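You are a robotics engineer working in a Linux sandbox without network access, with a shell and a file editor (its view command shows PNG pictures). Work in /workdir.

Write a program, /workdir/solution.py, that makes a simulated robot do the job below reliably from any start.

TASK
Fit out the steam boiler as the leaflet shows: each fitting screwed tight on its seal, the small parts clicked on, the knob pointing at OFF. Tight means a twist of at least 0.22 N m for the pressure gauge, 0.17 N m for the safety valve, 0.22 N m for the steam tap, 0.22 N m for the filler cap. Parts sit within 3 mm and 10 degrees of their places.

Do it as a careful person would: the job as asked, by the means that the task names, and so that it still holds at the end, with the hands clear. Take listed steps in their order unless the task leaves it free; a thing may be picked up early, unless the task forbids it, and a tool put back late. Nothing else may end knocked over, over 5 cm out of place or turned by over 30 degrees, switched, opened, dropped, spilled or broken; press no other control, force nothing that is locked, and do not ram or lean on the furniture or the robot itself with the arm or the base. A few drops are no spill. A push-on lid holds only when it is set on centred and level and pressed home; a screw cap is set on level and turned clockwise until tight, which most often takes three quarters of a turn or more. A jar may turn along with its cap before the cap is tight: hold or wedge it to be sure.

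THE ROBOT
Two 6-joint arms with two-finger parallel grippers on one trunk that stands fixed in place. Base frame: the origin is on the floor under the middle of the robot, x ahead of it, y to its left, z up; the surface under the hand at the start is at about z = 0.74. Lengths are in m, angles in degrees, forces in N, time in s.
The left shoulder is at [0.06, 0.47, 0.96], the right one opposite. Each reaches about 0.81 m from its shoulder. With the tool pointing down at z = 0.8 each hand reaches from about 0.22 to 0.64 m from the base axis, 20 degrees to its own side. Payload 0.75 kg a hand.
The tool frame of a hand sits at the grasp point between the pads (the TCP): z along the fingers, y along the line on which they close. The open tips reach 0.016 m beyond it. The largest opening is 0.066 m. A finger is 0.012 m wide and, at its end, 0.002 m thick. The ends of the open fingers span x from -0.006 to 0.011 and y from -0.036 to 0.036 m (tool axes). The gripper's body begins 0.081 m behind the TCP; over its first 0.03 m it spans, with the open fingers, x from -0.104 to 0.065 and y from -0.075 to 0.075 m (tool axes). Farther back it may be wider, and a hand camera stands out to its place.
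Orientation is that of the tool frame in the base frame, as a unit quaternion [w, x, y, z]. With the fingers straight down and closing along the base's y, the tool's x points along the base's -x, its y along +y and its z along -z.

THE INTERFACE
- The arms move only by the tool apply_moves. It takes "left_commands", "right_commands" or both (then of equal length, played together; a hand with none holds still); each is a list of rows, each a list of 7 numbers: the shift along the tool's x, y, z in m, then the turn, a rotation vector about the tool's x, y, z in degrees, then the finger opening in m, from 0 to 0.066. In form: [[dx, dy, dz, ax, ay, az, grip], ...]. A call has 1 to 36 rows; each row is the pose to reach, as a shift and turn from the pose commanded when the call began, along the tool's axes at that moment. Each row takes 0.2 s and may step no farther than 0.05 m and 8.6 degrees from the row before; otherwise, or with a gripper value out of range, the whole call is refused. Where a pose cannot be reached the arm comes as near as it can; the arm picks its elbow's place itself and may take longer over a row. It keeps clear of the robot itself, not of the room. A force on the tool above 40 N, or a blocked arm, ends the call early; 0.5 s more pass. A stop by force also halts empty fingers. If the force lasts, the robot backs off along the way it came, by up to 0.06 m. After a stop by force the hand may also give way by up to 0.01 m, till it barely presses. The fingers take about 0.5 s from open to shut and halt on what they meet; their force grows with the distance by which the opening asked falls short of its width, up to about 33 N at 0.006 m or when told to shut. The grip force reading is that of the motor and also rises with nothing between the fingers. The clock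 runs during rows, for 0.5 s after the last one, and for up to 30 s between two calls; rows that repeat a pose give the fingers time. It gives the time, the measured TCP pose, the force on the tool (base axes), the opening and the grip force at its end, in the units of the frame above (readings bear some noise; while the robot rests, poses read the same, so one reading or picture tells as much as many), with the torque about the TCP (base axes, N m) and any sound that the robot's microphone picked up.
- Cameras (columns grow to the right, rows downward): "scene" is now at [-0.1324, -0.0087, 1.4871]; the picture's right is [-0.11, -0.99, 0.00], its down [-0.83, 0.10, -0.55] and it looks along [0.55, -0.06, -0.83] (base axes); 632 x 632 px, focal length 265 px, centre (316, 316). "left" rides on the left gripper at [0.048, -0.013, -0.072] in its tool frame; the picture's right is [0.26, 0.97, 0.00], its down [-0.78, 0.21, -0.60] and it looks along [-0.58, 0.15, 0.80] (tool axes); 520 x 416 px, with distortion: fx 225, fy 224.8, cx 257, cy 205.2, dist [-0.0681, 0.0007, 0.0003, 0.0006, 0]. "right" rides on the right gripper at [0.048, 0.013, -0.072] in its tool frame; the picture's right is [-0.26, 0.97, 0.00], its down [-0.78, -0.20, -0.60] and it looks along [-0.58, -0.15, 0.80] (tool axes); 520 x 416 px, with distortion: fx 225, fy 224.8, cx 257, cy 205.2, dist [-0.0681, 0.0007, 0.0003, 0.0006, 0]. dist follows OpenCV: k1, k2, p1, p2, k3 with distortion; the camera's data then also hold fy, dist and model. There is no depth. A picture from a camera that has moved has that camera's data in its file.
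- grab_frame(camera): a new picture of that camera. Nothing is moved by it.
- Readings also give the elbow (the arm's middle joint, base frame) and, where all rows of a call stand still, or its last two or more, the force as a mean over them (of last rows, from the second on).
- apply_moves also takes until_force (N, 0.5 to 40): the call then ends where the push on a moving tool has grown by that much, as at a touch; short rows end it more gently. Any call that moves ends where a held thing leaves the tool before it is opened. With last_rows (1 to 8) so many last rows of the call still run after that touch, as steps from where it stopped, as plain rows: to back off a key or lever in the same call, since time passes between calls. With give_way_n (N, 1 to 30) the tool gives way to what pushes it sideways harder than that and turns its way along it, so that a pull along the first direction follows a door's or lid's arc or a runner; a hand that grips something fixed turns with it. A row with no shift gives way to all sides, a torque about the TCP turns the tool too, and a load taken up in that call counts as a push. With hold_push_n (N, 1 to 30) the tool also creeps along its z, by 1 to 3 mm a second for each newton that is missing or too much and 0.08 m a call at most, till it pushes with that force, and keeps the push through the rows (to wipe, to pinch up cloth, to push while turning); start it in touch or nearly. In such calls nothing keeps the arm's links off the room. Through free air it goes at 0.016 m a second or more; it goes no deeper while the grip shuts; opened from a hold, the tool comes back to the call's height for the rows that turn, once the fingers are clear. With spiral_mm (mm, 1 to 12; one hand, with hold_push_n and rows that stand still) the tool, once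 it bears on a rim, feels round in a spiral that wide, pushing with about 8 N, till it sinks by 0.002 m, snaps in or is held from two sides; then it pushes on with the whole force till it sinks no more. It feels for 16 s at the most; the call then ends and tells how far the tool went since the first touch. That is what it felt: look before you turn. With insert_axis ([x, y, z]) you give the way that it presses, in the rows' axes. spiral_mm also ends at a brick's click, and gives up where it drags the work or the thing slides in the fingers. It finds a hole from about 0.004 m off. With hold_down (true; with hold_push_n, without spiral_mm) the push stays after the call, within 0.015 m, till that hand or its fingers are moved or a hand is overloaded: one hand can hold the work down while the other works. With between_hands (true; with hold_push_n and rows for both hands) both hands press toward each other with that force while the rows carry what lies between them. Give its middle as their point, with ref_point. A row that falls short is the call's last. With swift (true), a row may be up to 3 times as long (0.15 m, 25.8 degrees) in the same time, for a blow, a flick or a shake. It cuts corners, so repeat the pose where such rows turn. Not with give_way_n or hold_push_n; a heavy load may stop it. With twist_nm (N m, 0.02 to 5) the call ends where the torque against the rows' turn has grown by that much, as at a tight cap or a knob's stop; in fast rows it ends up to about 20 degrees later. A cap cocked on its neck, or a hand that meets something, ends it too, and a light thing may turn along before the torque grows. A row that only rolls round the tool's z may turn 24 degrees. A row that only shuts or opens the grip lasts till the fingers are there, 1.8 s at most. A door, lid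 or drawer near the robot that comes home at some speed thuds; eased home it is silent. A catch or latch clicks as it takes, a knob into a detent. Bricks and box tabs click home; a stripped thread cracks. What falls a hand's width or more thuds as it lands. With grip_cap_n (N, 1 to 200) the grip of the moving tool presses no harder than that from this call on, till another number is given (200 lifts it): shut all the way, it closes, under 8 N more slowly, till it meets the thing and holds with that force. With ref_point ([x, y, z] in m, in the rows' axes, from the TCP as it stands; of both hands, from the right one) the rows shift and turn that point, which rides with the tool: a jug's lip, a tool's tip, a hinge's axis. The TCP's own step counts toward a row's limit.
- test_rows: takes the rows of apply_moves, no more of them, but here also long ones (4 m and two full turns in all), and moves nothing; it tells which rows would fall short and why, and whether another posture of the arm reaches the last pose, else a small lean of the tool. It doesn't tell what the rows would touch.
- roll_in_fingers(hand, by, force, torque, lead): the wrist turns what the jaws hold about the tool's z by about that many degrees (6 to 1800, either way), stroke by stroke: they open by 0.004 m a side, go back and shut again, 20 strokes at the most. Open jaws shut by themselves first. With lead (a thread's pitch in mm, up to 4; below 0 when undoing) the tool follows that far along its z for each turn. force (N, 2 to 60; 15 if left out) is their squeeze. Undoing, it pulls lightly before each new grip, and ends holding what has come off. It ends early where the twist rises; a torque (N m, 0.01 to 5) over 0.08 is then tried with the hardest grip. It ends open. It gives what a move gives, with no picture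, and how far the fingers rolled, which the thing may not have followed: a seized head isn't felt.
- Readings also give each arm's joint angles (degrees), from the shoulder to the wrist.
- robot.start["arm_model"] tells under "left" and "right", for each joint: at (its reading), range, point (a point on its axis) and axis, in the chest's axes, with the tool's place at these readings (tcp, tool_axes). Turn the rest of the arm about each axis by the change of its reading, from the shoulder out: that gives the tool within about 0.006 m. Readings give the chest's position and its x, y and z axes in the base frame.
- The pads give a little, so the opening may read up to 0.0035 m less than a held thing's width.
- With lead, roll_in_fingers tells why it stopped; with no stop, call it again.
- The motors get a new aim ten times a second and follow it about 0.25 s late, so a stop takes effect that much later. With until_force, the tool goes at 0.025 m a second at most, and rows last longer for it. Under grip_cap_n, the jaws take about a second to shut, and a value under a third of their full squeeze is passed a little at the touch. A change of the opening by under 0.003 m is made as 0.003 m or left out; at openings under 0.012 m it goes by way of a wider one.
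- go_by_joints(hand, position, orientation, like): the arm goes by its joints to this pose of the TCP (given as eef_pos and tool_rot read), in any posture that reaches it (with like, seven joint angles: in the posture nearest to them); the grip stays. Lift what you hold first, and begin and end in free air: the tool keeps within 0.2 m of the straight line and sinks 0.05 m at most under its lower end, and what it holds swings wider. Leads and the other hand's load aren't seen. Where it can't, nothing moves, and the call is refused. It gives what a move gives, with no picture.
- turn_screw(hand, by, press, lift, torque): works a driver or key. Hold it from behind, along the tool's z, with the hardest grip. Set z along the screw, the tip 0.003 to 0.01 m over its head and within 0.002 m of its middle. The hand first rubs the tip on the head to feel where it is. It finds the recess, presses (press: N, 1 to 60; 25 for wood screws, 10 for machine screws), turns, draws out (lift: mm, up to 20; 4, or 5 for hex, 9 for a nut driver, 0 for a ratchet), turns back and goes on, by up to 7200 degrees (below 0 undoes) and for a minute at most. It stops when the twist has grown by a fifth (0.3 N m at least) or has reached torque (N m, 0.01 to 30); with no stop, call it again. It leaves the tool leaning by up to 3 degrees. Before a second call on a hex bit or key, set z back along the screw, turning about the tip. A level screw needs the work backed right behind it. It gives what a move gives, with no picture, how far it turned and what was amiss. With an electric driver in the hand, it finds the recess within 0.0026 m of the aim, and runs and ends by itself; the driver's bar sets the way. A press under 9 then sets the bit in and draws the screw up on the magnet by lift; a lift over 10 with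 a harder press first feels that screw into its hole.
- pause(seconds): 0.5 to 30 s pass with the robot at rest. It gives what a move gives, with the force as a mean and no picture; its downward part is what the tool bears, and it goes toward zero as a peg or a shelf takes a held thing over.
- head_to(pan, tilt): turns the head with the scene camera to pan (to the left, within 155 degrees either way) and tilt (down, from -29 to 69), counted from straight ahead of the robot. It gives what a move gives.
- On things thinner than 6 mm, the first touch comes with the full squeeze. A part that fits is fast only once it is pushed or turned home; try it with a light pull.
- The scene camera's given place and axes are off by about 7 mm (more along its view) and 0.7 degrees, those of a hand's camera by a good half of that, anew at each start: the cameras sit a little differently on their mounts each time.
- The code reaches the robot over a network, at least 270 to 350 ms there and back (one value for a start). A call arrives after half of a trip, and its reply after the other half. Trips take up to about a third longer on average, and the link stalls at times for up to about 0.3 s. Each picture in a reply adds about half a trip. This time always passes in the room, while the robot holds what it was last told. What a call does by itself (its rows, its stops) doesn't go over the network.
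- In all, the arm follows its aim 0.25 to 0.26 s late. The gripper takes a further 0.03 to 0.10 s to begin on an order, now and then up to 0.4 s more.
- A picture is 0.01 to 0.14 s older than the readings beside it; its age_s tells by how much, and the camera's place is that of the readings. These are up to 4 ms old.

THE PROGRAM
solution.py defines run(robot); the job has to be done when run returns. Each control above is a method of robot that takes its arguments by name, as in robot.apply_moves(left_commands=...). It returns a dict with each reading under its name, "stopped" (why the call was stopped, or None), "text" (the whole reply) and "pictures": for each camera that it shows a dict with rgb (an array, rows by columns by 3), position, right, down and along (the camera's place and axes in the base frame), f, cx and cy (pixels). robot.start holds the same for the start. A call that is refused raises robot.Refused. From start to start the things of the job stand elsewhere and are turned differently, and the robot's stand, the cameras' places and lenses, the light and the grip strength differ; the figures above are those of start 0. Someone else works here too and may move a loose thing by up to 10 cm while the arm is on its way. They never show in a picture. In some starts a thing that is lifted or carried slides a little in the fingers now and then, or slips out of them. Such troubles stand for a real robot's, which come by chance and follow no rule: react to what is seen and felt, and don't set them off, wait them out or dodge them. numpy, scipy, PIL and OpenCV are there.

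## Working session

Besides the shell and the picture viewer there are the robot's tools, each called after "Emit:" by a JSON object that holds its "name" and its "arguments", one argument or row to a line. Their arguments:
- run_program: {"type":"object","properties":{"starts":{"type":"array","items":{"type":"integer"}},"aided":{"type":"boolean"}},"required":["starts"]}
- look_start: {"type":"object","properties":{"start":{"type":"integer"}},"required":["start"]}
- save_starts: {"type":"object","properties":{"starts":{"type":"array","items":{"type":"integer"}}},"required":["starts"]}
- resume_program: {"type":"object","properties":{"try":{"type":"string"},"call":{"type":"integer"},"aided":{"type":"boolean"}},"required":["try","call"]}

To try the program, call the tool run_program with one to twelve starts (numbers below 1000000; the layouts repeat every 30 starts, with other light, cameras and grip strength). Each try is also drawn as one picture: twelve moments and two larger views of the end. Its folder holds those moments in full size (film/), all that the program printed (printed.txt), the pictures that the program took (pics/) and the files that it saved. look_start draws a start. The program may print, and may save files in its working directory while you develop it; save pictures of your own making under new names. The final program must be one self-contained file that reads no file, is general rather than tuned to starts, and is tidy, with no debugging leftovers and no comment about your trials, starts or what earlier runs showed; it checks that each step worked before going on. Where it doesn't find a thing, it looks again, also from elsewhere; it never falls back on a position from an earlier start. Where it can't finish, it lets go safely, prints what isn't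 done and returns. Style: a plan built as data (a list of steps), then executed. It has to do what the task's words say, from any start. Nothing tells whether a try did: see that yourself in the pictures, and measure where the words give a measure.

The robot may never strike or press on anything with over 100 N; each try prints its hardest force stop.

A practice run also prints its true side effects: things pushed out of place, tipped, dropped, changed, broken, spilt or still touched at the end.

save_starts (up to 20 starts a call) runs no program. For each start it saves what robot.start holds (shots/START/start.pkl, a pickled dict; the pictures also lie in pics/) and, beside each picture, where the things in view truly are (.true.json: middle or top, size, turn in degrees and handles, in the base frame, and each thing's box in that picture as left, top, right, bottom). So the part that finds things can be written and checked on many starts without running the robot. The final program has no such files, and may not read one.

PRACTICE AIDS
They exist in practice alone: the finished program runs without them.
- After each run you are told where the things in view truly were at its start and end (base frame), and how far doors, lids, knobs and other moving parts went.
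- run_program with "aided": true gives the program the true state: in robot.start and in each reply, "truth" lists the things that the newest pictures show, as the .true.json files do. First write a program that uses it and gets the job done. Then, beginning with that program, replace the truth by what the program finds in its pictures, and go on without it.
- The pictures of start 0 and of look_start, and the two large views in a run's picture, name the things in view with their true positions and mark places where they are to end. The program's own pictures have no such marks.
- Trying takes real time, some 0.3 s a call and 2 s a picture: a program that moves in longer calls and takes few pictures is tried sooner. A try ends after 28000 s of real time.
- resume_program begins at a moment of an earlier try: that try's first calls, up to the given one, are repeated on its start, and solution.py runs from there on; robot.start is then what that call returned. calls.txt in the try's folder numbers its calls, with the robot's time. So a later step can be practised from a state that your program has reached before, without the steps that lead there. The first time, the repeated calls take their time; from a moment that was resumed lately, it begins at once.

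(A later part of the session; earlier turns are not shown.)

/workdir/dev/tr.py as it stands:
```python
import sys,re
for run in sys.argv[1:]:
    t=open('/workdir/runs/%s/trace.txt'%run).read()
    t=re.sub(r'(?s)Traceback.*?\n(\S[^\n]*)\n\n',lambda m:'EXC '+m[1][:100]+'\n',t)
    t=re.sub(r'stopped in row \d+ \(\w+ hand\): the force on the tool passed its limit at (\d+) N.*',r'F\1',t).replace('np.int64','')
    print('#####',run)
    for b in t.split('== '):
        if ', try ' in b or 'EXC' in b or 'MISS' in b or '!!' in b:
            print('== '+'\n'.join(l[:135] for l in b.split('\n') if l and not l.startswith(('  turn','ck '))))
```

Emit:
{"name": "run_program", "arguments": {
  "starts": [60,61,64,65,70,71,74,76,78,37,69,79],
  "aided": true
}}

```text
start 60: the program ran to its end; ended at 947 s after 614 calls; force stops 5, the hardest at 49 N; side effects: none; picture: runs/071_start60/film.png
truly, at the start (base frame, m): blue seal middle [0.454, 0.379, 0.764], turned -118.0 degrees; red seal middle [0.421, 0.317, 0.764], turned -118.0 degrees; green seal middle [0.52, 0.344, 0.764], turned -118.0 degrees; black seal middle [0.488, 0.282, 0.764], turned -118.0 degrees; strainer middle [0.291, 0.23, 0.759], turned 105.0 degrees; pressure gauge middle [0.568, -0.437, 0.762], turned 49.0 degrees; safety valve middle [0.642, -0.298, 0.753], turned 118.0 degrees; steam tap middle [0.306, -0.402, 0.751], turned 27.0 degrees; filler cap middle [0.57, -0.311, 0.773], turned 96.0 degrees; red handwheel middle [0.374, -0.261, 0.748], turned -95.0 degrees; green lamp lens middle [0.317, -0.007, 0.748], turned -40.0 degrees; heat knob middle [0.69, -0.182, 0.75], turned -176.0 degrees; blue outlet stopper middle [0.388, -0.466, 0.75], turned -123.0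 degrees; stopper stand middle [0.305, -0.205, 0.75], turned -90.0 degrees; seal board middle [0.473, 0.329, 0.754], turned -118.0 degrees; fitting board middle [0.5, -0.305, 0.75], turned -90.0 degrees
truly, at the end (base frame, m): blue seal middle [0.452, 0.38, 0.764], turned -118.0 degrees; red seal middle [0.419, 0.318, 0.764], turned -118.0 degrees; green seal middle [0.494, -0.095, 0.847], turned -74.0 degrees; black seal middle [0.403, 0.109, 0.866], turned 180.0 degrees; strainer middle [0.291, 0.23, 0.759], turned 105.0 degrees; pressure gauge middle [0.568, -0.437, 0.762], turned 49.0 degrees; safety valve middle [0.332, 0.412, 0.752], turned -22.0 degrees; steam tap middle [0.306, -0.402, 0.751], turned 27.0 degrees; filler cap middle [0.569, -0.311, 0.773], turned 96.0 degrees; red handwheel middle [0.374, -0.261, 0.748], turned -95.0 degrees; green lamp lens middle [0.317, -0.007, 0.748], turned -40.0 degrees; heat knob middle [0.69, -0.182, 0.75], turned -176.0 degrees; blue outlet stopper middle [0.388, -0.466, 0.75], turned -123.0 degrees; seal board middle [0.47, 0.33, 0.754], turned -118.0 degrees; stopper stand middle [0.305, -0.205, 0.75], turned -90.0 degrees; fitting board middle [0.5, -0.305, 0.75], turned -90.0 degrees
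END t947 cpu 87 c614 ready red lens FAILED; black seal FAILED

start 61: the program ran to its end; ended at 1056 s after 602 calls; force stops 5, the hardest at 41 N; side effects: boiler tap on the floor; picture: runs/071_start61/film.png
truly, at the start (base frame, m): black seal middle [0.584, 0.378, 0.764], turned -89.0 degrees; strainer middle [0.413, 0.493, 0.759], turned 38.0 degrees; pressure gauge middle [0.33, -0.059, 0.762], turned 100.0 degrees; safety valve middle [0.553, -0.322, 0.762], turned -156.0 degrees; filler cap middle [0.459, -0.173, 0.763], turned 165.0 degrees; red handwheel middle [0.369, 0.024, 0.748], turned -173.0 degrees; red lamp lens middle [0.399, 0.274, 0.748], turned -76.0 degrees; green lamp lens middle [0.341, 0.134, 0.748], turned -123.0 degrees; heat knob middle [0.592, -0.402, 0.75], turned -164.0 degrees; blue outlet stopper middle [0.361, -0.346, 0.75], turned -136.0 degrees; stopper stand middle [0.355, -0.155, 0.75], turned -90.0 degrees
truly, at the end (base frame, m): blue seal middle [0.545, 0.155, 0.847], turned 159.0 degrees; red seal middle [0.545, 0.055, 0.847], turned 165.0 degrees; black seal middle [0.453, 0.155, 0.847], turned -179.0 degrees; pressure gauge middle [0.33, -0.059, 0.762], turned 100.0 degrees; safety valve middle [0.456, -0.292, 0.753], turned -89.0 degrees; filler cap middle [0.453, 0.155, 0.872], turned -154.0 degrees; red handwheel middle [0.369, 0.024, 0.748], turned -173.0 degrees; red lamp lens middle [0.399, 0.274, 0.748], turned -76.0 degrees; green lamp lens middle [0.341, 0.134, 0.748], turned -123.0 degrees; heat knob middle [0.592, -0.402, 0.75], turned -164.0 degrees; blue outlet stopper middle [0.364, -0.346, 0.75], turned 37.0 degrees; stopper stand middle [0.355, -0.155, 0.75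], turned -90.0 degrees; seal board middle [0.546, 0.413, 0.754], turned -88.0 degrees
END t1056 cpu 92 c602 EXC; ready steam tap FAILED

start 64: the program ran to its end; ended at 890 s after 395 calls; force stops 0; side effects: none; picture: runs/071_start64/film.png
truly, at the start (base frame, m): blue seal middle [0.508, 0.372, 0.764], turned -58.0 degrees; red seal middle [0.545, 0.313, 0.764], turned -58.0 degrees; green seal middle [0.571, 0.413, 0.764], turned -58.0 degrees; black seal middle [0.609, 0.353, 0.764], turned -58.0 degrees; strainer middle [0.352, 0.346, 0.759], turned 160.0 degrees; safety valve middle [0.307, -0.347, 0.753], turned 113.0 degrees; steam tap middle [0.301, -0.278, 0.751], turned -166.0 degrees; filler cap middle [0.648, -0.114, 0.763], turned 159.0 degrees; red handwheel middle [0.414, -0.27, 0.748], turned 94.0 degrees; green lamp lens middle [0.324, 0.14, 0.748], turned -124.0 degrees; heat knob middle [0.337, -0.037, 0.75], turned -26.0 degrees; blue outlet stopper middle [0.516, -0.12, 0.75], turned -1.0 degrees; stopper stand middle [0.355, -0.155, 0.75], turned -90.0 degrees; seal board middle [0.56, 0.364, 0.754], turned -58.0 degrees
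truly, at the end (base frame, m): blue seal middle [0.507, 0.373, 0.764], turned -58.0 degrees; red seal middle [0.544, 0.314, 0.764], turned -58.0 degrees; green seal middle [0.57, 0.413, 0.764], turned -58.0 degrees; black seal middle [0.454, 0.155, 0.847], turned -178.0 degrees; strainer middle [0.352, 0.346, 0.759], turned 160.0 degrees; safety valve middle [0.421, 0.279, 0.752], turned 176.0 degrees; steam tap middle [0.301, -0.278, 0.751], turned -166.0 degrees; filler cap middle [0.648, -0.114, 0.763], turned 159.0 degrees; red handwheel middle [0.414, -0.27, 0.748], turned 94.0 degrees; green lamp lens middle [0.324, 0.14, 0.748], turned -124.0 degrees; heat knob middle [0.337, -0.037, 0.75], turned -26.0 degrees; blue outlet stopper middle [0.543, -0.124, 0.75], turned -3.0 degrees; seal board middle [0.56, 0.364, 0.754], turned -58.0 degrees; stopper stand middle [0.355, -0.155, 0.75], turned -90.0 degrees; fitting board middle [0.55, -0.255, 0.75], turned -90.0 degrees
END t890 cpu 169 c395 ready pressure gauge FAILED; ready red lens FAILED; ready blue stopper +1; black seal +1

start 65: the program ran to its end; ended at 898 s after 512 calls; force stops 0; side effects: none; picture: runs/071_start65/film.png
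truly, at the start (base frame, m): blue seal middle [0.488, 0.408, 0.764], turned -101.0 degrees; red seal middle [0.475, 0.34, 0.764], turned -101.0 degrees; green seal middle [0.562, 0.394, 0.764], turned -101.0 degrees; black seal middle [0.549, 0.326, 0.764], turned -101.0 degrees; strainer middle [0.343, 0.398, 0.759], turned -115.0 degrees; pressure gauge middle [0.604, -0.074, 0.762], turned -105.0 degrees; safety valve middle [0.354, -0.378, 0.753], turned -91.0 degrees; steam tap middle [0.525, -0.177, 0.751], turned 84.0 degrees; filler cap middle [0.359, -0.439, 0.763], turned -54.0 degrees; red handwheel middle [0.306, -0.247, 0.748], turned 153.0 degrees; red lamp lens middle [0.296, 0.169, 0.748], turned 131.0 degrees; heat knob middle [0.724, -0.221, 0.75], turned 177.0 degrees; blue outlet stopper middle [0.383, -0.137, 0.75], turned 97.0 degrees; stopper stand middle [0.305, -0.155, 0.75], turned -90.0 degrees; fitting board middle [0.439, -0.294, 0.75], turned -81.0 degrees; seal board middle [0.521, 0.366, 0.754], turned -101.0 degrees
truly, at the end (base frame, m): blue seal middle [0.494, 0.156, 0.847], turned -140.0 degrees; red seal middle [0.495, 0.056, 0.847], turned -74.0 degrees; green seal middle [0.495, -0.046, 0.847], turned -77.0 degrees; black seal middle [0.402, 0.156, 0.847], turned 179.0 degrees; strainer middle [0.343, 0.398, 0.759], turned -115.0 degrees; pressure gauge middle [0.604, -0.074, 0.762], turned -105.0 degrees; safety valve middle [0.34, 0.291, 0.752], turned 175.0 degrees; steam tap middle [0.525, -0.177, 0.751], turned 84.0 degrees; filler cap middle [0.359, -0.439, 0.763], turned -54.0 degrees; red handwheel middle [0.306, -0.247, 0.748], turned 153.0 degrees; red lamp lens middle [0.296, 0.169, 0.748], turned 131.0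 degrees; green lamp lens middle [0.558, 0.152, 0.748], turned 33.0 degrees; heat knob middle [0.724, -0.221, 0.75], turned 177.0 degrees; blue outlet stopper middle [0.383, -0.137, 0.75], turned 97.0 degrees; fitting board middle [0.44, -0.294, 0.75], turned -81.0 degrees; seal board middle [0.517, 0.367, 0.754], turned -101.0 degrees
END t898 cpu 86 c512 ready green lens FAILED; red seal +1

start 70: the program ran to its end; ended at 1049 s after 570 calls; force stops 0; side effects: none; picture: runs/071_start70/film.png
truly, at the start (base frame, m): red seal middle [0.502, 0.353, 0.764], turned -61.0 degrees; green seal middle [0.534, 0.45, 0.764], turned -61.0 degrees; black seal middle [0.568, 0.389, 0.764], turned -61.0 degrees; strainer middle [0.369, 0.337, 0.759], turned -24.0 degrees; pressure gauge middle [0.592, 0.012, 0.762], turned -103.0 degrees; safety valve middle [0.572, -0.233, 0.752], turned 31.0 degrees; steam tap middle [0.469, -0.135, 0.751], turned -77.0 degrees; filler cap middle [0.573, -0.137, 0.763], turned 34.0 degrees; red handwheel middle [0.374, -0.155, 0.748], turned 66.0 degrees; green lamp lens middle [0.27, 0.321, 0.748], turned -57.0 degrees; heat knob middle [0.311, -0.331, 0.75], turned -123.0 degrees; blue outlet stopper middle [0.301, -0.256, 0.75], turned -141.0 degrees; stopper stand middle [0.305, -0.155, 0.75], turned -90.0 degrees; seal board middle [0.52, 0.403, 0.754], turned -61.0 degrees; fitting board middle [0.476, -0.292, 0.75], turned -78.0 degrees; leaflet middle [0.754, 0.072, 0.873], turned -87.0 degrees
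truly, at the end (base frame, m): red seal middle [0.495, 0.055, 0.847], turned -154.0 degrees; green seal middle [0.495, -0.044, 0.847], turned -142.0 degrees; black seal middle [0.404, 0.154, 0.847], turned -179.0 degrees; pressure gauge middle [0.592, 0.012, 0.762], turned -103.0 degrees; safety valve middle [0.337, 0.426, 0.752], turned 24.0 degrees; steam tap middle [0.293, -0.012, 0.751], turned -90.0 degrees; filler cap middle [0.403, 0.155, 0.872], turned 30.0 degrees; red handwheel middle [0.374, -0.155, 0.748], turned 66.0 degrees; green lamp lens middle [0.27, 0.321, 0.748], turned -57.0 degrees; heat knob middle [0.311, -0.331, 0.75], turned -123.0 degrees; blue outlet stopper middle [0.301, -0.256, 0.75], turned -141.0 degrees; seal board middle [0.519, 0.405, 0.754], turned -62.0 degrees; fitting board middle [0.476, -0.292, 0.75], turned -78.0 degrees; stopper stand middle [0.305, -0.155, 0.75], turned -90.0 degrees
END t1048 cpu 131 c570 ready steam tap +0; ready pressure gauge FAILED

start 71: the program ran to its end; ended at 855 s after 452 calls; force stops 0; side effects: none; picture: runs/071_start71/film.png
truly, at the start (base frame, m): blue seal middle [0.332, 0.28, 0.764], turned -68.0 degrees; red seal middle [0.358, 0.215, 0.764], turned -68.0 degrees; green seal middle [0.401, 0.308, 0.764], turned -68.0 degrees; black seal middle [0.428, 0.243, 0.764], turned -68.0 degrees; strainer middle [0.606, 0.095, 0.759], turned -137.0 degrees; pressure gauge middle [0.291, -0.201, 0.762], turned 163.0 degrees; safety valve middle [0.649, -0.309, 0.752], turned 117.0 degrees; steam tap middle [0.602, -0.109, 0.751], turned 167.0 degrees; filler cap middle [0.499, -0.331, 0.773], turned -127.0 degrees; red handwheel middle [0.298, -0.054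, 0.748], turned -152.0 degrees; red lamp lens middle [0.329, 0.086, 0.748], turned -65.0 degrees; green lamp lens middle [0.287, 0.066, 0.748], turned 62.0 degrees; heat knob middle [0.331, -0.369, 0.75], turned -18.0 degrees; blue outlet stopper middle [0.318, -0.441, 0.75], turned -138.0 degrees; stopper stand middle [0.305, -0.305, 0.75], turned -90.0 degrees; seal board middle [0.382, 0.262, 0.754], turned -68.0 degrees
truly, at the end (base frame, m): blue seal middle [0.33, 0.28, 0.764], turned -68.0 degrees; red seal middle [0.356, 0.215, 0.764], turned -68.0 degrees; green seal middle [0.488, -0.196, 0.859], turned -128.0 degrees; black seal middle [0.419, 0.248, 0.764], turned -67.0 degrees; strainer middle [0.606, 0.095, 0.759], turned -137.0 degrees; pressure gauge middle [0.291, -0.201, 0.762], turned 163.0 degrees; safety valve middle [0.397, -0.299, 0.753], turned -6.0 degrees; steam tap middle [0.599, -0.285, 0.751], turned -175.0 degrees; filler cap middle [0.291, 0.007, 0.763], turned -130.0 degrees; red handwheel middle [0.298, -0.054, 0.748], turned -152.0 degrees; red lamp lens middle [0.329, 0.086, 0.748], turned -65.0 degrees; green lamp lens middle [0.287, 0.066, 0.748], turned 62.0 degrees; heat knob middle [0.331, -0.369, 0.75], turned -18.0 degrees; blue outlet stopper middle [0.318, -0.441, 0.75], turned -138.0 degrees; stopper stand middle [0.305, -0.305, 0.75], turned -90.0 degrees; seal board middle [0.38, 0.263, 0.754], turned -68.0 degrees
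END t855 cpu 95 c452 ready steam tap +0; black seal FAILED; green seal FAILED

start 74: the program ran to its end; ended at 1089 s after 572 calls; force stops 0; side effects: none; picture: runs/071_start74/film.png
truly, at the start (base frame, m): blue seal middle [0.483, 0.463, 0.764], turned -63.0 degrees; red seal middle [0.515, 0.4, 0.764], turned -63.0 degrees; green seal middle [0.55, 0.497, 0.764], turned -63.0 degrees; black seal middle [0.582, 0.434, 0.764], turned -63.0 degrees; strainer middle [0.305, 0.284, 0.759], turned 25.0 degrees; pressure gauge middle [0.594, -0.116, 0.772], turned -124.0 degrees; safety valve middle [0.4, -0.085, 0.752], turned -14.0 degrees; steam tap middle [0.44, -0.318, 0.751], turned -168.0 degrees; filler cap middle [0.6, 0.007, 0.763], turned 81.0 degrees; red handwheel middle [0.315, -0.243, 0.748], turned 25.0 degrees; red lamp lens middle [0.449, 0.318, 0.748], turned 90.0 degrees; heat knob middle [0.285, -0.033, 0.75], turned 53.0 degrees; blue outlet stopper middle [0.377, -0.059, 0.75], turned -77.0 degrees; stopper stand middle [0.305, -0.105, 0.75], turned -90.0 degrees; fitting board middle [0.526, -0.185, 0.75], turned -86.0 degrees; seal board middle [0.535, 0.45, 0.754], turned -63.0 degrees
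truly, at the end (base frame, m): blue seal middle [0.495, 0.206, 0.847], turned -161.0 degrees; red seal middle [0.495, 0.105, 0.847], turned 176.0 degrees; green seal middle [0.495, 0.005, 0.847], turned 163.0 degrees; black seal middle [0.578, 0.435, 0.764], turned -63.0 degrees; strainer middle [0.305, 0.284, 0.759], turned 25.0 degrees; pressure gauge middle [0.594, -0.116, 0.772], turned -124.0 degrees; safety valve middle [0.384, 0.443, 0.753], turned 1.0 degrees; steam tap middle [0.496, 0.011, 0.877], turned 82.0 degrees; filler cap middle [0.6, 0.007, 0.763], turned 81.0 degrees; red handwheel middle [0.315, -0.243, 0.748], turned 25.0 degrees; red lamp lens middle [0.449, 0.318, 0.748], turned 90.0 degrees; heat knob middle [0.285, -0.033, 0.75], turned 53.0 degrees; blue outlet stopper middle [0.365, -0.381, 0.75], turned 176.0 degrees; seal board middle [0.531, 0.45, 0.754], turned -63.0 degrees; stopper stand middle [0.305, -0.105, 0.75], turned -90.0 degrees
END t1089 cpu 90 c572 EXC; ready green lens FAILED; ready blue stopper +0; EXC; ready filler cap FAILED; EXC; safety valve FAILED; steam tap +2

start 76: the program ran to its end; ended at 989 s after 597 calls; force stops 0; side effects: none; picture: runs/071_start76/film.png
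truly, at the start (base frame, m): blue seal middle [0.472, 0.359, 0.764], turned -99.0 degrees; red seal middle [0.461, 0.289, 0.764], turned -99.0 degrees; green seal middle [0.546, 0.347, 0.764], turned -99.0 degrees; black seal middle [0.535, 0.278, 0.764], turned -99.0 degrees; strainer middle [0.361, 0.238, 0.759], turned 127.0 degrees; pressure gauge middle [0.437, -0.251, 0.762], turned -163.0 degrees; safety valve middle [0.313, -0.238, 0.753], turned 29.0 degrees; filler cap middle [0.649, -0.16, 0.773], turned 72.0 degrees; red handwheel middle [0.329, 0.016, 0.748], turned 164.0 degrees; red lamp lens middle [0.361, 0.524, 0.748], turned -179.0 degrees; green lamp lens middle [0.663, 0.428, 0.748], turned -5.0 degrees; heat knob middle [0.348, -0.323, 0.75], turned -92.0 degrees; blue outlet stopper middle [0.374, 0.117, 0.75], turned 136.0 degrees; stopper stand middle [0.355, -0.155, 0.75], turned -90.0 degrees; fitting board middle [0.594, -0.232, 0.75], turned -91.0 degrees; seal board middle [0.506, 0.318, 0.754], turned -99.0 degrees
truly, at the end (base frame, m): blue seal middle [0.545, 0.155, 0.847], turned 144.0 degrees; red seal middle [0.545, 0.056, 0.847], turned -82.0 degrees; black seal middle [0.453, 0.154, 0.847], turned 179.0 degrees; pressure gauge middle [0.437, -0.251, 0.762], turned -163.0 degrees; safety valve middle [0.45, -0.367, 0.752], turned 176.0 degrees; steam tap middle [0.653, -0.037, 0.751], turned 151.0 degrees; filler cap middle [0.453, 0.155, 0.872], turned 64.0 degrees; red handwheel middle [0.329, 0.016, 0.748], turned 164.0 degrees; heat knob middle [0.348, -0.323, 0.75], turned -92.0 degrees; blue outlet stopper middle [0.374, 0.117, 0.75], turned 136.0 degrees; seal board middle [0.5, 0.32, 0.754], turned -99.0 degrees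; stopper stand middle [0.355, -0.155, 0.75], turned -90.0 degrees
END t988 cpu 86 c597 ready steam tap FAILED; strainer +1

start 78: the program ran to its end; ended at 1159 s after 468 calls; force stops 1, the hardest at 40 N; side effects: none; picture: runs/071_start78/film.png
truly, at the start (base frame, m): blue seal middle [0.505, 0.262, 0.764], turned -88.0 degrees; red seal middle [0.508, 0.192, 0.764], turned -88.0 degrees; green seal middle [0.58, 0.265, 0.764], turned -88.0 degrees; black seal middle [0.583, 0.195, 0.764], turned -88.0 degrees; strainer middle [0.569, 0.416, 0.759], turned 15.0 degrees; pressure gauge middle [0.646, -0.15, 0.762], turned 100.0 degrees; safety valve middle [0.677, -0.371, 0.753], turned 173.0 degrees; steam tap middle [0.38, -0.545, 0.751], turned -77.0 degrees; filler cap middle [0.618, -0.483, 0.768], turned -130.0 degrees; red handwheel middle [0.35, -0.213, 0.748], turned -151.0 degrees; red lamp lens middle [0.349, 0.289, 0.748], turned -160.0 degrees; green lamp lens middle [0.591, 0.09, 0.748], turned 150.0 degrees; heat knob middle [0.34, -0.402, 0.75], turned 17.0 degrees; blue outlet stopper middle [0.552, -0.564, 0.75], turned 7.0 degrees; seal board middle [0.547, 0.229, 0.754], turned -88.0 degrees; stopper stand middle [0.355, -0.305, 0.75], turned -90.0 degrees
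truly, at the end (base frame, m): blue seal middle [0.501, 0.262, 0.764], turned -89.0 degrees; red seal middle [0.504, 0.194, 0.764], turned -87.0 degrees; green seal middle [0.541, -0.206, 0.859], turned -173.0 degrees; black seal middle [0.578, 0.196, 0.764], turned -85.0 degrees; strainer middle [0.569, 0.416, 0.759], turned 15.0 degrees; pressure gauge middle [0.693, -0.162, 0.76], turned 66.0 degrees; safety valve middle [0.385, -0.361, 0.753], turned -142.0 degrees; steam tap middle [0.38, -0.545, 0.751], turned -77.0 degrees; filler cap middle [0.618, -0.483, 0.768], turned -130.0 degrees; red handwheel middle [0.35, -0.213, 0.748], turned -151.0 degrees; red lamp lens middle [0.349, 0.289, 0.748], turned -160.0 degrees; green lamp lens middle [0.591, 0.09, 0.748], turned 150.0 degrees; heat knob middle [0.34, -0.402, 0.75], turned 17.0 degrees; blue outlet stopper middle [0.552, -0.564, 0.75], turned 7.0 degrees; stopper stand middle [0.355, -0.305, 0.75], turned -90.0 degrees; fitting board middle [0.532, -0.389, 0.75], turned -81.0 degrees
END t1158 cpu 244 c468 ready pressure gauge FAILED; black seal FAILED; green seal FAILED

start 37: the program ran to its end; ended at 1105 s after 538 calls; force stops 1, the hardest at 40 N; side effects: none; picture: runs/071_start37/film.png
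truly, at the start (base frame, m): blue seal middle [0.441, 0.448, 0.764], turned -54.0 degrees; red seal middle [0.482, 0.391, 0.764], turned -54.0 degrees; green seal middle [0.502, 0.492, 0.764], turned -54.0 degrees; black seal middle [0.543, 0.435, 0.764], turned -54.0 degrees; strainer middle [0.309, 0.444, 0.759], turned -17.0 degrees; pressure gauge middle [0.49, -0.227, 0.772], turned 36.0 degrees; safety valve middle [0.326, 0.063, 0.753], turned -97.0 degrees; steam tap middle [0.277, -0.228, 0.751], turned 92.0 degrees; filler cap middle [0.64, -0.113, 0.763], turned -146.0 degrees; red handwheel middle [0.393, -0.296, 0.748], turned -108.0 degrees; green lamp lens middle [0.572, 0.279, 0.748], turned -122.0 degrees; heat knob middle [0.275, -0.036, 0.75], turned -177.0 degrees; blue outlet stopper middle [0.47, -0.334, 0.75], turned -109.0 degrees; stopper stand middle [0.305, -0.105, 0.75], turned -90.0 degrees; fitting board middle [0.484, -0.169, 0.75], turned -90.0 degrees; seal board middle [0.494, 0.443, 0.754], turned -54.0 degrees
truly, at the end (base frame, m): red seal middle [0.488, 0.39, 0.764], turned -53.0 degrees; green seal middle [0.496, 0.004, 0.847], turned -150.0 degrees; black seal middle [0.404, 0.205, 0.847], turned 178.0 degrees; strainer middle [0.309, 0.444, 0.759], turned -17.0 degrees; pressure gauge middle [0.49, -0.227, 0.772], turned 36.0 degrees; safety valve middle [0.269, 0.135, 0.752], turned 166.0 degrees; steam tap middle [0.375, 0.328, 0.751], turned 2.0 degrees; filler cap middle [0.64, -0.113, 0.763], turned -146.0 degrees; red handwheel middle [0.393, -0.296, 0.748], turned -108.0 degrees; red lamp lens middle [0.438, 0.326, 0.748], turned -35.0 degrees; green lamp lens middle [0.572, 0.279, 0.748], turned -122.0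 degrees; heat knob middle [0.275, -0.036, 0.75], turned -177.0 degrees; blue outlet stopper middle [0.47, -0.334, 0.75], turned -109.0 degrees; seal board middle [0.499, 0.442, 0.754], turned -52.0 degrees; fitting board middle [0.484, -0.169, 0.75], turned -90.0 degrees; stopper stand middle [0.305, -0.105, 0.75], turned -90.0 degrees
END t1105 cpu 154 c538 EXC; ready safety valve FAILED; ready red lens +1; green seal +2; blue seal FAILED

start 69: the program ran to its end; ended at 1263 s after 711 calls; force stops 1, the hardest at 40 N; side effects: none; picture: runs/071_start69/film.png
truly, at the start (base frame, m): red seal middle [0.525, 0.375, 0.764], turned -107.0 degrees; black seal middle [0.597, 0.353, 0.764], turned -107.0 degrees; strainer middle [0.372, 0.312, 0.759], turned 167.0 degrees; pressure gauge middle [0.661, -0.211, 0.762], turned -45.0 degrees; safety valve middle [0.371, -0.292, 0.753], turned 14.0 degrees; steam tap middle [0.643, -0.147, 0.751], turned -45.0 degrees; filler cap middle [0.45, -0.418, 0.763], turned -107.0 degrees; red handwheel middle [0.421, -0.223, 0.748], turned 87.0 degrees; red lamp lens middle [0.307, 0.256, 0.748], turned 25.0 degrees; green lamp lens middle [0.352, 0.105, 0.748], turned -60.0 degrees; heat knob middle [0.636, -0.382, 0.75], turned -34.0 degrees; blue outlet stopper middle [0.379, -0.095, 0.75], turned -140.0 degrees; stopper stand middle [0.355, -0.155, 0.75], turned -90.0 degrees; seal board middle [0.574, 0.397, 0.754], turned -107.0 degrees; fitting board middle [0.55, -0.255, 0.75], turned -90.0 degrees
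truly, at the end (base frame, m): blue seal middle [0.544, 0.154, 0.847], turned -76.0 degrees; red seal middle [0.545, 0.055, 0.847], turned -51.0 degrees; green seal middle [0.545, -0.045, 0.847], turned -57.0 degrees; black seal middle [0.452, 0.155, 0.847], turned -179.0 degrees; strainer middle [0.453, 0.154, 0.868], turned -1.0 degrees; pressure gauge middle [0.661, -0.211, 0.762], turned -45.0 degrees; safety valve middle [0.545, 0.055, 0.882], turned -144.0 degrees; steam tap middle [0.643, -0.147, 0.751], turned -45.0 degrees; filler cap middle [0.321, -0.087, 0.763], turned -46.0 degrees; red handwheel middle [0.421, -0.223, 0.748], turned 87.0 degrees; red lamp lens middle [0.307, 0.256, 0.748], turned 25.0 degrees; green lamp lens middle [0.352, 0.105, 0.748], turned -60.0 degrees; heat knob middle [0.636, -0.382, 0.75], turned -34.0 degrees; blue outlet stopper middle [0.379, -0.095, 0.75], turned -140.0 degrees; stopper stand middle [0.355, -0.155, 0.75], turned -90.0 degrees; seal board middle [0.572, 0.397, 0.754], turned -107.0 degrees
END t1262 cpu 57 c711 EXC; filler cap FAILED; safety valve +1

start 79: the program ran to its end; ended at 945 s after 511 calls; force stops 0; side effects: none; picture: runs/071_start79/film.png
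truly, at the start (base frame, m): blue seal middle [0.46, 0.4, 0.764], turned -90.0 degrees; red seal middle [0.46, 0.33, 0.764], turned -90.0 degrees; green seal middle [0.535, 0.4, 0.764], turned -90.0 degrees; black seal middle [0.535, 0.33, 0.764], turned -90.0 degrees; strainer middle [0.348, 0.356, 0.759], turned -2.0 degrees; pressure gauge middle [0.291, 0.05, 0.762], turned -156.0 degrees; safety valve middle [0.629, -0.188, 0.753], turned -87.0 degrees; steam tap middle [0.411, -0.326, 0.754], turned -17.0 degrees; filler cap middle [0.4, -0.199, 0.768], turned -25.0 degrees; red handwheel middle [0.304, -0.227, 0.748], turned -54.0 degrees; red lamp lens middle [0.455, 0.521, 0.748], turned 139.0 degrees; heat knob middle [0.27, -0.366, 0.75], turned 110.0 degrees; blue outlet stopper middle [0.295, 0.17, 0.75], turned -167.0 degrees; stopper stand middle [0.305, -0.155, 0.75], turned -90.0 degrees; seal board middle [0.5, 0.365, 0.754], turned -90.0 degrees; fitting board middle [0.506, -0.269, 0.75], turned -85.0 degrees
truly, at the end (base frame, m): blue seal middle [0.494, 0.155, 0.847], turned 27.0 degrees; red seal middle [0.494, 0.056, 0.847], turned -22.0 degrees; green seal middle [0.495, -0.046, 0.847], turned -4.0 degrees; black seal middle [0.403, 0.155, 0.847], turned -176.0 degrees; strainer middle [0.308, 0.433, 0.759], turned -1.0 degrees; pressure gauge middle [0.291, 0.05, 0.762], turned -156.0 degrees; safety valve middle [0.495, 0.055, 0.882], turned -144.0 degrees; steam tap middle [0.411, -0.326, 0.754], turned -17.0 degrees; filler cap middle [0.4, -0.199, 0.768], turned -25.0 degrees; red handwheel middle [0.304, -0.227, 0.748], turned -54.0 degrees; red lamp lens middle [0.455, 0.521, 0.748], turned 139.0 degrees; heat knob middle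 [0.27, -0.366, 0.75], turned 110.0 degrees; blue outlet stopper middle [0.295, 0.17, 0.75], turned -167.0 degrees; seal board middle [0.501, 0.366, 0.754], turned -91.0 degrees; fitting board middle [0.506, -0.269, 0.75], turned -85.0 degrees; stopper stand middle [0.305, -0.155, 0.75], turned -90.0 degrees
END t944 cpu 66 c511 green seal +1; EXC; strainer FAILED
```

```bash
cd /workdir; grep -h -A12 Traceback runs/071_*/trace.txt | grep -v '^ *[~^]*$' | grep -B3 -E 'Error' | cut -c1-170; python3 dev/tr.py 071_start60 071_start61 071_start64 071_start65
```

```text
##### 071_start60
== ready red lens t116 c49
  escape red lens c49 t116 [597.  43. 748.] tilt 0 [0.598, 0.043, 0.748] y179.0 t0 n9 None
 plan safety valve c51 cost 8.7 right hold 0 final False tilts 10 6
 plan safety valve c79 cost 4.1 left hold 0 final False tilts 8 6
 plan safety valve c106 cost 1.8 left hold 2 final True tilts 45 45
red lens, try 1: the fingers missed the safety valve
  escape red lens c128 t290 [596.  43. 748.] tilt 0 [0.598, 0.043, 0.748] y179.0 t0 n9 None
 plan safety valve c131 cost 1.9 left hold 2 final True tilts 44 44
red lens, try 2: the fingers missed the safety valve
  escape red lens c154 t340 [597.  42. 748.] tilt 0 [0.598, 0.043, 0.748] y179.0 t0 n9 None
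 plan safety valve c157 cost 1.7 left hold 2 final True tilts 44 44
red lens, try 3: the fingers missed the safety valve
FAILED ready red lens
== black seal t381 c176
 plan black seal c176 cost 0.6 left hold 0 final True tilts 0 0
  touch c219 err [-0.5 -0.4 -5.5 -0.1 -0.1 -0. ] w 49.6 [0.402, 0.104, 0.872] y179.0 t0 
  seat c222 [-0.1 -0.1 23. ] tilt 18.6 head 2 [0.403, 0.105, 0.865] y180.0 t19
  push c256 n8 f24 left 11.3 click 0 l lean 1 [1.  1.8] 20
!! 257 F49
black seal, try 1: the left arm was stopped: F49
!! 259 F43
!! 302 F40
  push c303 n8 f24 left 5.6 click 0 l lean 1 [ 0.8 -1. ] 37
  seat c306 [-0.   2.6 24.7] tilt 37.2 head 179 [0.403, 0.109, 0.867] y177.0 t37
!! 332 F40
  push c333 n8 f24 left 26.2 click 0 l lean 2 [-0.2  0.6] 37
black seal, try 2: the left arm was stopped: stopped in row 3 (left hand): the held thing left the tool; the commanded pose is now the 
  push c378 n8 f24 left 6.4 click 0 l lean 0 [ 0.8 -0.2] 36
  seat c381 [ 0.4  2.3 23.5] tilt 35.6 head 171 [0.403, 0.109, 0.866] y177.0 t36
  push c404 n8 f24 left 25.8 click 0 l lean 1 [0.2 0.9] 31
  seat c407 [-0.1  1.3 25.1] tilt 31.8 head 172 [0.403, 0.108, 0.867] y177.0 t31
!! 439 F40
  push c440 n8 f24 left 7.0 click 0 l lean 1 [-0.3  0.4] 36
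  seat c443 [ 0.2  2.3 24. ] tilt 35.5 head 178 [0.403, 0.109, 0.866] y177.0 t36
  push c469 n8 f24 left 24.7 click 0 l lean 1 [0.8 0.3] 33
  seat c472 [ 0.2  1.7 25.3] tilt 36.9 head -180 [0.403, 0.109, 0.866] y180.0 t36
  push c506 n8 f24 left 6.3 click 0 l lean 0 [ 0.6 -0.1] 36
  seat c509 [-0.1  2.1 24. ] tilt 35.3 head -178 [0.403, 0.109, 0.866] y180.0 t36
black seal, try 3: the black seal does not go down
FAILED black seal
##### 071_start61
== ready steam tap t178 c63
  escape steam tap c72 t202 [638. -54. 758.] tilt 94 [0.631, -0.042, 0.751] y135.0 t95 n5 None
 plan safety valve c74 cost 2.0 right hold 2 final True tilts 47 47
  escape steam tap c87 t232 [638. -54. 758.] tilt 94 [0.631, -0.042, 0.751] y135.0 t95 n5 4.4 right rake way -60 h21
   shove c91 err [ -6.4  -4.2 -13.2  -1.1   1.5   0.3] q [33. 66. 36. 20. 44.  9.] F [-7. -5.  5.] w24.1
   shove c92 err [-3.1  0.2 -7.3 -0.4  0.7  0.3] q [29. 66. 35. 23. 44.  4.] F [-2.  1. -6.] w24.1
  escape steam tap c94 t254 [645. -66. 751.] tilt 95 [0.642, -0.056, 0.751] y129.0 t95 n7 3.5 right rake way -45 h19
   shove c98 err [-5.1 -2.1 -8.5 -0.6  1.4 -0.3] q [29. 61. 50. 26. 36. 40.] F [-24. -13.   4.] w24.1
   shove c99 err [-2.1  3.5 -0.3  0.   0.5  0.3] q [26. 64. 42. 27. 41. 38.] F [-11.  -4.   4.] w24.1
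  escape steam tap c107 t281 [664. -82. 760.] tilt 94 [0.655, -0.067, 0.751] y140.0 t95 n11 2.2 right rake way -15 h11
   shove c111 err [-5.4 -3.4 -5.  -0.8  1.2 -0. ] q [ 28.  53.  68.  22.  32. 123.] F [-12.  -5.   5.] w24.1
   shove c112 err [-3.4  0.6 -6.2 -0.5  0.6  0.7] q [ 26.  59.  56.  21.  38. 122.] F [-24. -10.   5.] w24.1
!! 124 F41
 plan steam tap c127 cost 5.4 right hold 1 final True tilts 47 40
!! 144 F40
steam tap, try 1: the right arm was stopped: F40
!! 149 F40
steam tap, try 2: the right arm was stopped: F40
!! 154 F40
steam tap, try 3: the right arm was stopped: F40
FAILED ready steam tap
!! 159 F40
EXC <run_path>.Trouble: the right arm was stopped: stopped in row 5 (right hand): the force on the tool 
== filler cap t787 c457
 plan filler cap c457 cost 2.3 right hold 0 final False tilts 22 23
 plan filler cap c481 cost 0.0 left hold 0 final True tilts 0 0
  touch c508 err [ 0.8 -0.9 17.8  0.  -0.   0.1] w 47.7 [0.454, 0.155, 0.895] y-155.0 t2 
  rub n1 0.1,1.8,-2.5
  MISS c510 err [-0.   0.  15.2  0.3 -0.1  0.1] w 47.7 [0.451, 0.156, 0.892] y-155.0 t2 
  in c534 err [ 0.7 -0.9  2.1 -0.4 -0.6  0.1] w 47.7 [0.453, 0.155, 0.878] y-155.0 t0 
  strokes c550 left 285 lean 0
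END t1056 cpu 92 c602 EXC; ready steam tap FAILED
##### 071_start64
== ready pressure gauge t102 c46
  escape pressure gauge c46 t102 [618.  38. 762.] tilt 6 [0.621, 0.038, 0.762] y136.0 t0 n3 None
 plan safety valve c48 cost 5.1 right hold 0 final False tilts 2 15
 plan safety valve c72 cost 2.4 left hold 2 final True tilts 54 55
  escape pressure gauge c84 t203 [618.  38. 762.] tilt 6 [0.621, 0.038, 0.762] y136.0 t0 n3 7.4 left rake way 90 h40
   shove c92 err [-1.1  0.1 -0.7  0.1  0.4  0.1] q [-39.  59.  44.  -1.  37. 162.] F [-22.  19.   3.] w26.5
   shove c94 err [-0.8 -1.8 -5.2  0.2  0.3 -0.2] q [-37.  54.  56.  -5.  31. 167.] F [ 22. -18.  -7.] w26.5
  escape pressure gauge c102 t241 [623.  60. 757.] tilt 55 [0.626, 0.059, 0.76] y151.0 t63 n1 7.1 left rake way 45 h46
   shove c111 err [-0.5  0.2 -0.5  0.1  0.1 -0.1] q [ -30.   56.   49.  -34.   47. -144.] F [-9.  6.  4.] w26.5
   shove c112 err [-1.8 -3.1  1.3 -0.1  0.3 -0. ] q [ -27.   59.   43.  -34.   51. -143.] F [-29.  13.   1.] w26.5
pressure gauge, try 1: the pressure gauge is nowhere to be seen
FAILED ready pressure gauge
== ready red lens t516 c194
  escape red lens c194 t516 [640. 129. 748.] tilt 0 [0.642, 0.129, 0.748] y6.0 t0 n6 None
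 plan safety valve c195 cost 1.5 left hold 2 final True tilts 53 53
red lens, try 1: the fingers missed the safety valve
  escape red lens c216 t550 [640. 128. 748.] tilt 0 [0.642, 0.129, 0.748] y6.0 t0 n6 None
 plan safety valve c219 cost 1.4 left hold 2 final True tilts 53 53
red lens, try 2: the fingers missed the safety valve
  escape red lens c238 t595 [641. 128. 748.] tilt 0 [0.642, 0.129, 0.748] y6.0 t0 n6 None
 plan safety valve c241 cost 1.5 left hold 2 final True tilts 52 52
red lens, try 3: the fingers missed the safety valve
FAILED ready red lens
== ready blue stopper t637 c260
  escape blue stopper c260 t637 [ 515. -120.  748.] tilt 90 [0.516, -0.12, 0.75] y-1.0 t91 n9 2.1 right tips way -30 h14
   shove c269 err [-1.8 -2.  -1.8 -0.5  0.4  0.1] q [33. 48. 77. 27. 44. 10.] F [-13.  -9.   5.] w0.0
   shove c270 err [ 1.3 -0.4  1.   0.1  0.3 -0.4] q [30. 51. 70. 27. 48.  9.] F [-20. -10.   4.] w0.0
blue stopper, try 1: no free way for the right arm
== black seal t715 c295
 plan black seal c295 cost 0.7 left hold 0 final True tilts 7 7
black seal, try 1: the black seal is not seen in the hand
 plan black seal c324 cost 0.7 left hold 0 final True tilts 7 7
  touch c352 err [ 0.1  0.6 -3.6  0.1 -0.3  0.1] w 49.1 [0.453, 0.155, 0.872] y-178.0 t0 
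  seat c355 [ 0.2  0.4 29. ] tilt 1.4 head -1 [0.453, 0.155, 0.872] y-178.0 t1
  push c387 n6 f18 left -0.0 click 0 l lean 0 [-0.6  0.5] 0
  seat c390 [ 1.2 -0.4  4.4] tilt 2.3 head -1 [0.454, 0.155, 0.847] y-178.0 t0
END t890 cpu 169 c395 ready pressure gauge FAILED; ready red lens FAILED; ready blue stopper +1; black seal +1
##### 071_start65
== ready green lens t133 c54
  escape green lens c54 t133 [555. 157. 749.] tilt 0 [0.558, 0.152, 0.748] y33.0 t0 n9 None
 plan safety valve c56 cost 10.0 right hold 1 final False tilts 22 16
 plan safety valve c85 cost 4.4 left hold 0 final False tilts 18 16
 plan safety valve c112 cost 1.3 left hold 2 final True tilts 44 56
green lens, try 1: the fingers missed the safety valve
  escape green lens c137 t325 [554. 154. 749.] tilt 0 [0.558, 0.152, 0.748] y33.0 t0 n9 None
 plan safety valve c140 cost 1.2 left hold 2 final True tilts 45 45
green lens, try 2: the fingers missed the safety valve
  escape green lens c160 t377 [555. 157. 749.] tilt 0 [0.558, 0.152, 0.748] y33.0 t0 n9 None
 plan safety valve c163 cost 1.3 left hold 2 final True tilts 45 45
green lens, try 3: the fingers missed the safety valve
FAILED ready green lens
== red seal t632 c323
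 plan red seal c323 cost 0.4 left hold 0 final True tilts 22 23
red seal, try 1: the red seal is not seen in the hand
 plan red seal c354 cost 0.4 left hold 0 final True tilts 22 23
  touch c403 err [ 0.2  0.2 -1.4 -0.1  0.1  0.1] w 24.0 [0.495, 0.056, 0.863] y-74.0 t1 
  seat c406 [ 0.   0.3 19.5] tilt 1.2 head 105 [0.495, 0.056, 0.863] y-74.0 t1
  push c436 n10 f24 left -0.6 click 0 l lean 23 [0.5 0.5] 0
  seat c439 [0.1 0.6 3.6] tilt 0.5 head 105 [0.495, 0.056, 0.847] y-74.0 t0
```

```bash
cd /workdir; python3 dev/tr.py 071_start70 071_start71 071_start74 071_start76 | cut -c1-150
```

```text
##### 071_start70
== ready pressure gauge t227 c93
  escape pressure gauge c93 t227 [587.  16. 763.] tilt 0 [0.592, 0.012, 0.762] y-103.0 t0 n6 None
 plan safety valve c97 cost 6.8 right hold 0 final False tilts 7 7
 plan safety valve c118 cost 4.0 left hold 0 final False tilts 7 7
 plan safety valve c140 cost 2.2 left hold 2 final True tilts 46 46
pressure gauge, try 1: the fingers missed the safety valve
  escape pressure gauge c159 t367 [587.  16. 763.] tilt 0 [0.592, 0.012, 0.762] y-103.0 t0 n6 None
 plan safety valve c162 cost 1.5 left hold 2 final True tilts 46 46
pressure gauge, try 2: the fingers missed the safety valve
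  escape pressure gauge c182 t431 [590.  16. 763.] tilt 0 [0.592, 0.012, 0.762] y-103.0 t0 n6 None
 plan safety valve c185 cost 1.5 left hold 2 final True tilts 46 46
pressure gauge, try 3: the fingers missed the safety valve
FAILED ready pressure gauge
##### 071_start71
== black seal t334 c149
 plan black seal c149 cost 0.9 left hold 0 final True tilts 14 15
black seal, try 1: the black seal is not seen in the hand
 plan black seal c184 cost 0.9 left hold 0 final True tilts 14 15
black seal, try 2: the black seal is not seen in the hand
 plan black seal c217 cost 0.9 left hold 0 final True tilts 14 15
black seal, try 3: the black seal is not seen in the hand
FAILED black seal
== green seal t518 c248
 plan green seal c248 cost 7.5 left hold 0 final False tilts 7 8
green seal, try 1: the green seal is not seen in the hand
 plan green seal c283 cost 4.2 right hold 1 final True tilts 7 8
  touch c318 err [ 0.  -0.   0.7 -0.2 -0.7 -0.2] w 6.5 [0.496, -0.196, 0.864] y-141.0 t11 
  seat c321 [-1.8  0.1 13.8] tilt 1.4 head -0 [0.49, -0.195, 0.859] y-118.0 t58
  push c346 n8 f24 left 16.1 click 0 r lean 2 [-3.3 -0.3] 61
  seat c349 [-1.6 -1.1 15.7] tilt 30.0 head -1 [0.49, -0.197, 0.859] y-122.0 t61
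  push c374 n2 f6 left -3.7 click 0 r lean 1 [ 2.2 -0.3] 90
green seal, try 2: the green seal is not seen on its site
  escape green seal c386 t726 [ 484. -205.  858.] tilt 59 [0.488, -0.196, 0.859] y-128.0 t70 n13 None
 plan filler cap c388 cost 0.0 right hold 0 final True tilts 1 0
  escape green seal c414 t782 [ 484. -205.  858.] tilt 59 [0.488, -0.196, 0.859] y-128.0 t70 n13 None
 plan safety valve c418 cost 0.1 right hold 0 final True tilts 9 9
green seal, try 3: the arm cannot reach that far
FAILED green seal
END t855 cpu 95 c452 ready steam tap +0; black seal FAILED; green seal FAILED
##### 071_start74
== ready green lens t127 c52
  escape green lens c52 t127 [595. 178. 749.] tilt 0 [0.601, 0.176, 0.748] y128.0 t0 n15 None
 plan safety valve c55 cost 6.8 right hold 1 final False tilts 11 9
 plan safety valve c80 cost 3.6 left hold 0 final False tilts 15 16
 plan safety valve c107 cost 1.2 left hold 2 final True tilts 44 46
green lens, try 1: the fingers missed the safety valve
  escape green lens c128 t287 [596. 176. 749.] tilt 0 [0.601, 0.176, 0.748] y128.0 t0 n14 None
 plan safety valve c131 cost 1.2 left hold 2 final True tilts 44 44
EXC ValueError: matmul: Input operand 0 does not have enough dimensions (has 0, gufunc core with signatu
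== ready filler cap t401 c185
  escape filler cap c185 t401 [594.   7. 763.] tilt 0 [0.6, 0.007, 0.763] y81.0 t0 n6 None
 plan safety valve c189 cost 1.4 left hold 2 final True tilts 52 52
EXC ValueError: matmul: Input operand 0 does not have enough dimensions (has 0, gufunc core with signatu
== safety valve t711 c402
 plan safety valve c402 cost 3.5 left hold 1 final True tilts 31 60
EXC ValueError: matmul: Input operand 0 does not have enough dimensions (has 0, gufunc core with signatu
== steam tap t719 c404
 plan steam tap c404 cost 1.9 right hold 0 final True tilts 49 45
steam tap, try 1: the steam tap is not where it was
 plan steam tap c419 cost 2.4 right hold 0 final True tilts 43 52
steam tap, try 2: the steam tap is not where it was
 plan steam tap c432 cost 2.4 right hold 0 final True tilts 44 52
  touch c457 err [ 0.6  0.   9.7  0.2 -0.3 -0.3] w 23.6 [0.495, 0.01, 0.894] y72.0 t3 
  rub n1 0.9,3.6,-2.2
  MISS c462 err [ 1.3  2.7  7.  -0.2 -0.7  0.1] w 23.6 [0.495, 0.009, 0.892] y73.0 t3 
  touch c478 err [ 1.4  0.1  7.9  0.3 -0.3 -0.1] w 23.6 [0.496, 0.009, 0.892] y73.0 t3 
  rub n11 0.8,2.5,0.0 0.1,-4.4,-0.3 2.9,0.6,-0.3 1.0,-5.2,-0.4 3.1,0.5,-0.3 1.6,-3.5,-0.7 3.6,2.6,-0.2 0.9,-2.3,-0.6 3.9,-0.1,-1.4 -3.2
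  in c493 err [-0.6  0.2 -1.  -0.2 -0.3 -0.1] w 23.8 [0.494, 0.01, 0.884] y75.0 t7 
  strokes c511 left 90 lean 38
END t1089 cpu 90 c572 EXC; ready green lens FAILED; ready blue stopper +0; EXC; ready filler cap FAILED; EXC; safety valve FAILED; stea
##### 071_start76
== ready steam tap t110 c49
  escape steam tap c49 t110 [656. -37. 753.] tilt 94 [0.653, -0.037, 0.751] y151.0 t95 n0 None
 plan filler cap c51 cost 1.1 right hold 0 final True tilts 30 30
  escape steam tap c75 t187 [656. -37. 753.] tilt 94 [0.653, -0.037, 0.751] y151.0 t95 n5 None
 plan safety valve c79 cost 3.5 right hold 0 final False tilts 7 1
 plan safety valve c105 cost 1.6 right hold 2 final True tilts 53 54
steam tap, try 1: the fingers missed the safety valve
  escape steam tap c124 t274 [661. -38. 760.] tilt 94 [0.653, -0.037, 0.751] y151.0 t95 n6 None
 plan safety valve c127 cost 1.3 right hold 2 final True tilts 48 48
steam tap, try 2: the fingers missed the safety valve
  escape steam tap c150 t320 [654. -36. 751.] tilt 95 [0.653, -0.037, 0.751] y151.0 t95 n5 None
 plan safety valve c153 cost 1.6 right hold 2 final True tilts 53 53
steam tap, try 3: the fingers missed the safety valve
FAILED ready steam tap
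== strainer t623 c371
 plan strainer c371 cost 0.1 left hold 0 final True tilts 7 7
strainer, try 1: the fingers missed the strainer
 plan strainer c392 cost 0.1 left hold 0 final True tilts 0 0
  in c433 err [ 0.6 -0.8  0.5 -0.5 -0.4 -0.2] w 2.7 [0.453, 0.154, 0.868] y-2.0 t1 
== filler cap t719 c436
 plan filler cap c436 cost 0.2 left hold 0 final True tilts 15 15
  touch c469 err [ 2.3 -0.3 19.1 -0.1 -0.4 -0.3] w 48.6 [0.455, 0.155, 0.896] y68.0 t1 
  rub n2 -3.2,1.7,-0.7 5.7,-2.0,-9.0
  MISS c477 err [-0.3 -1.3  4.  -0.2 -0.4 -0.9] w 48.3 [0.449, 0.155, 0.882] y63.0 t12 
  MISS c505 err [ 1.7  0.5  3.5 -0.1 -0.4  0. ] w 48.3 [0.453, 0.155, 0.878] y63.0 t0 
  in c529 err [ 1.6  0.6  2.5  0.  -0.4  0. ] w 48.3 [0.453, 0.155, 0.878] y62.0 t0 
  strokes c546 left 285 lean 0
END t988 cpu 86 c597 ready steam tap FAILED; strainer +1
```

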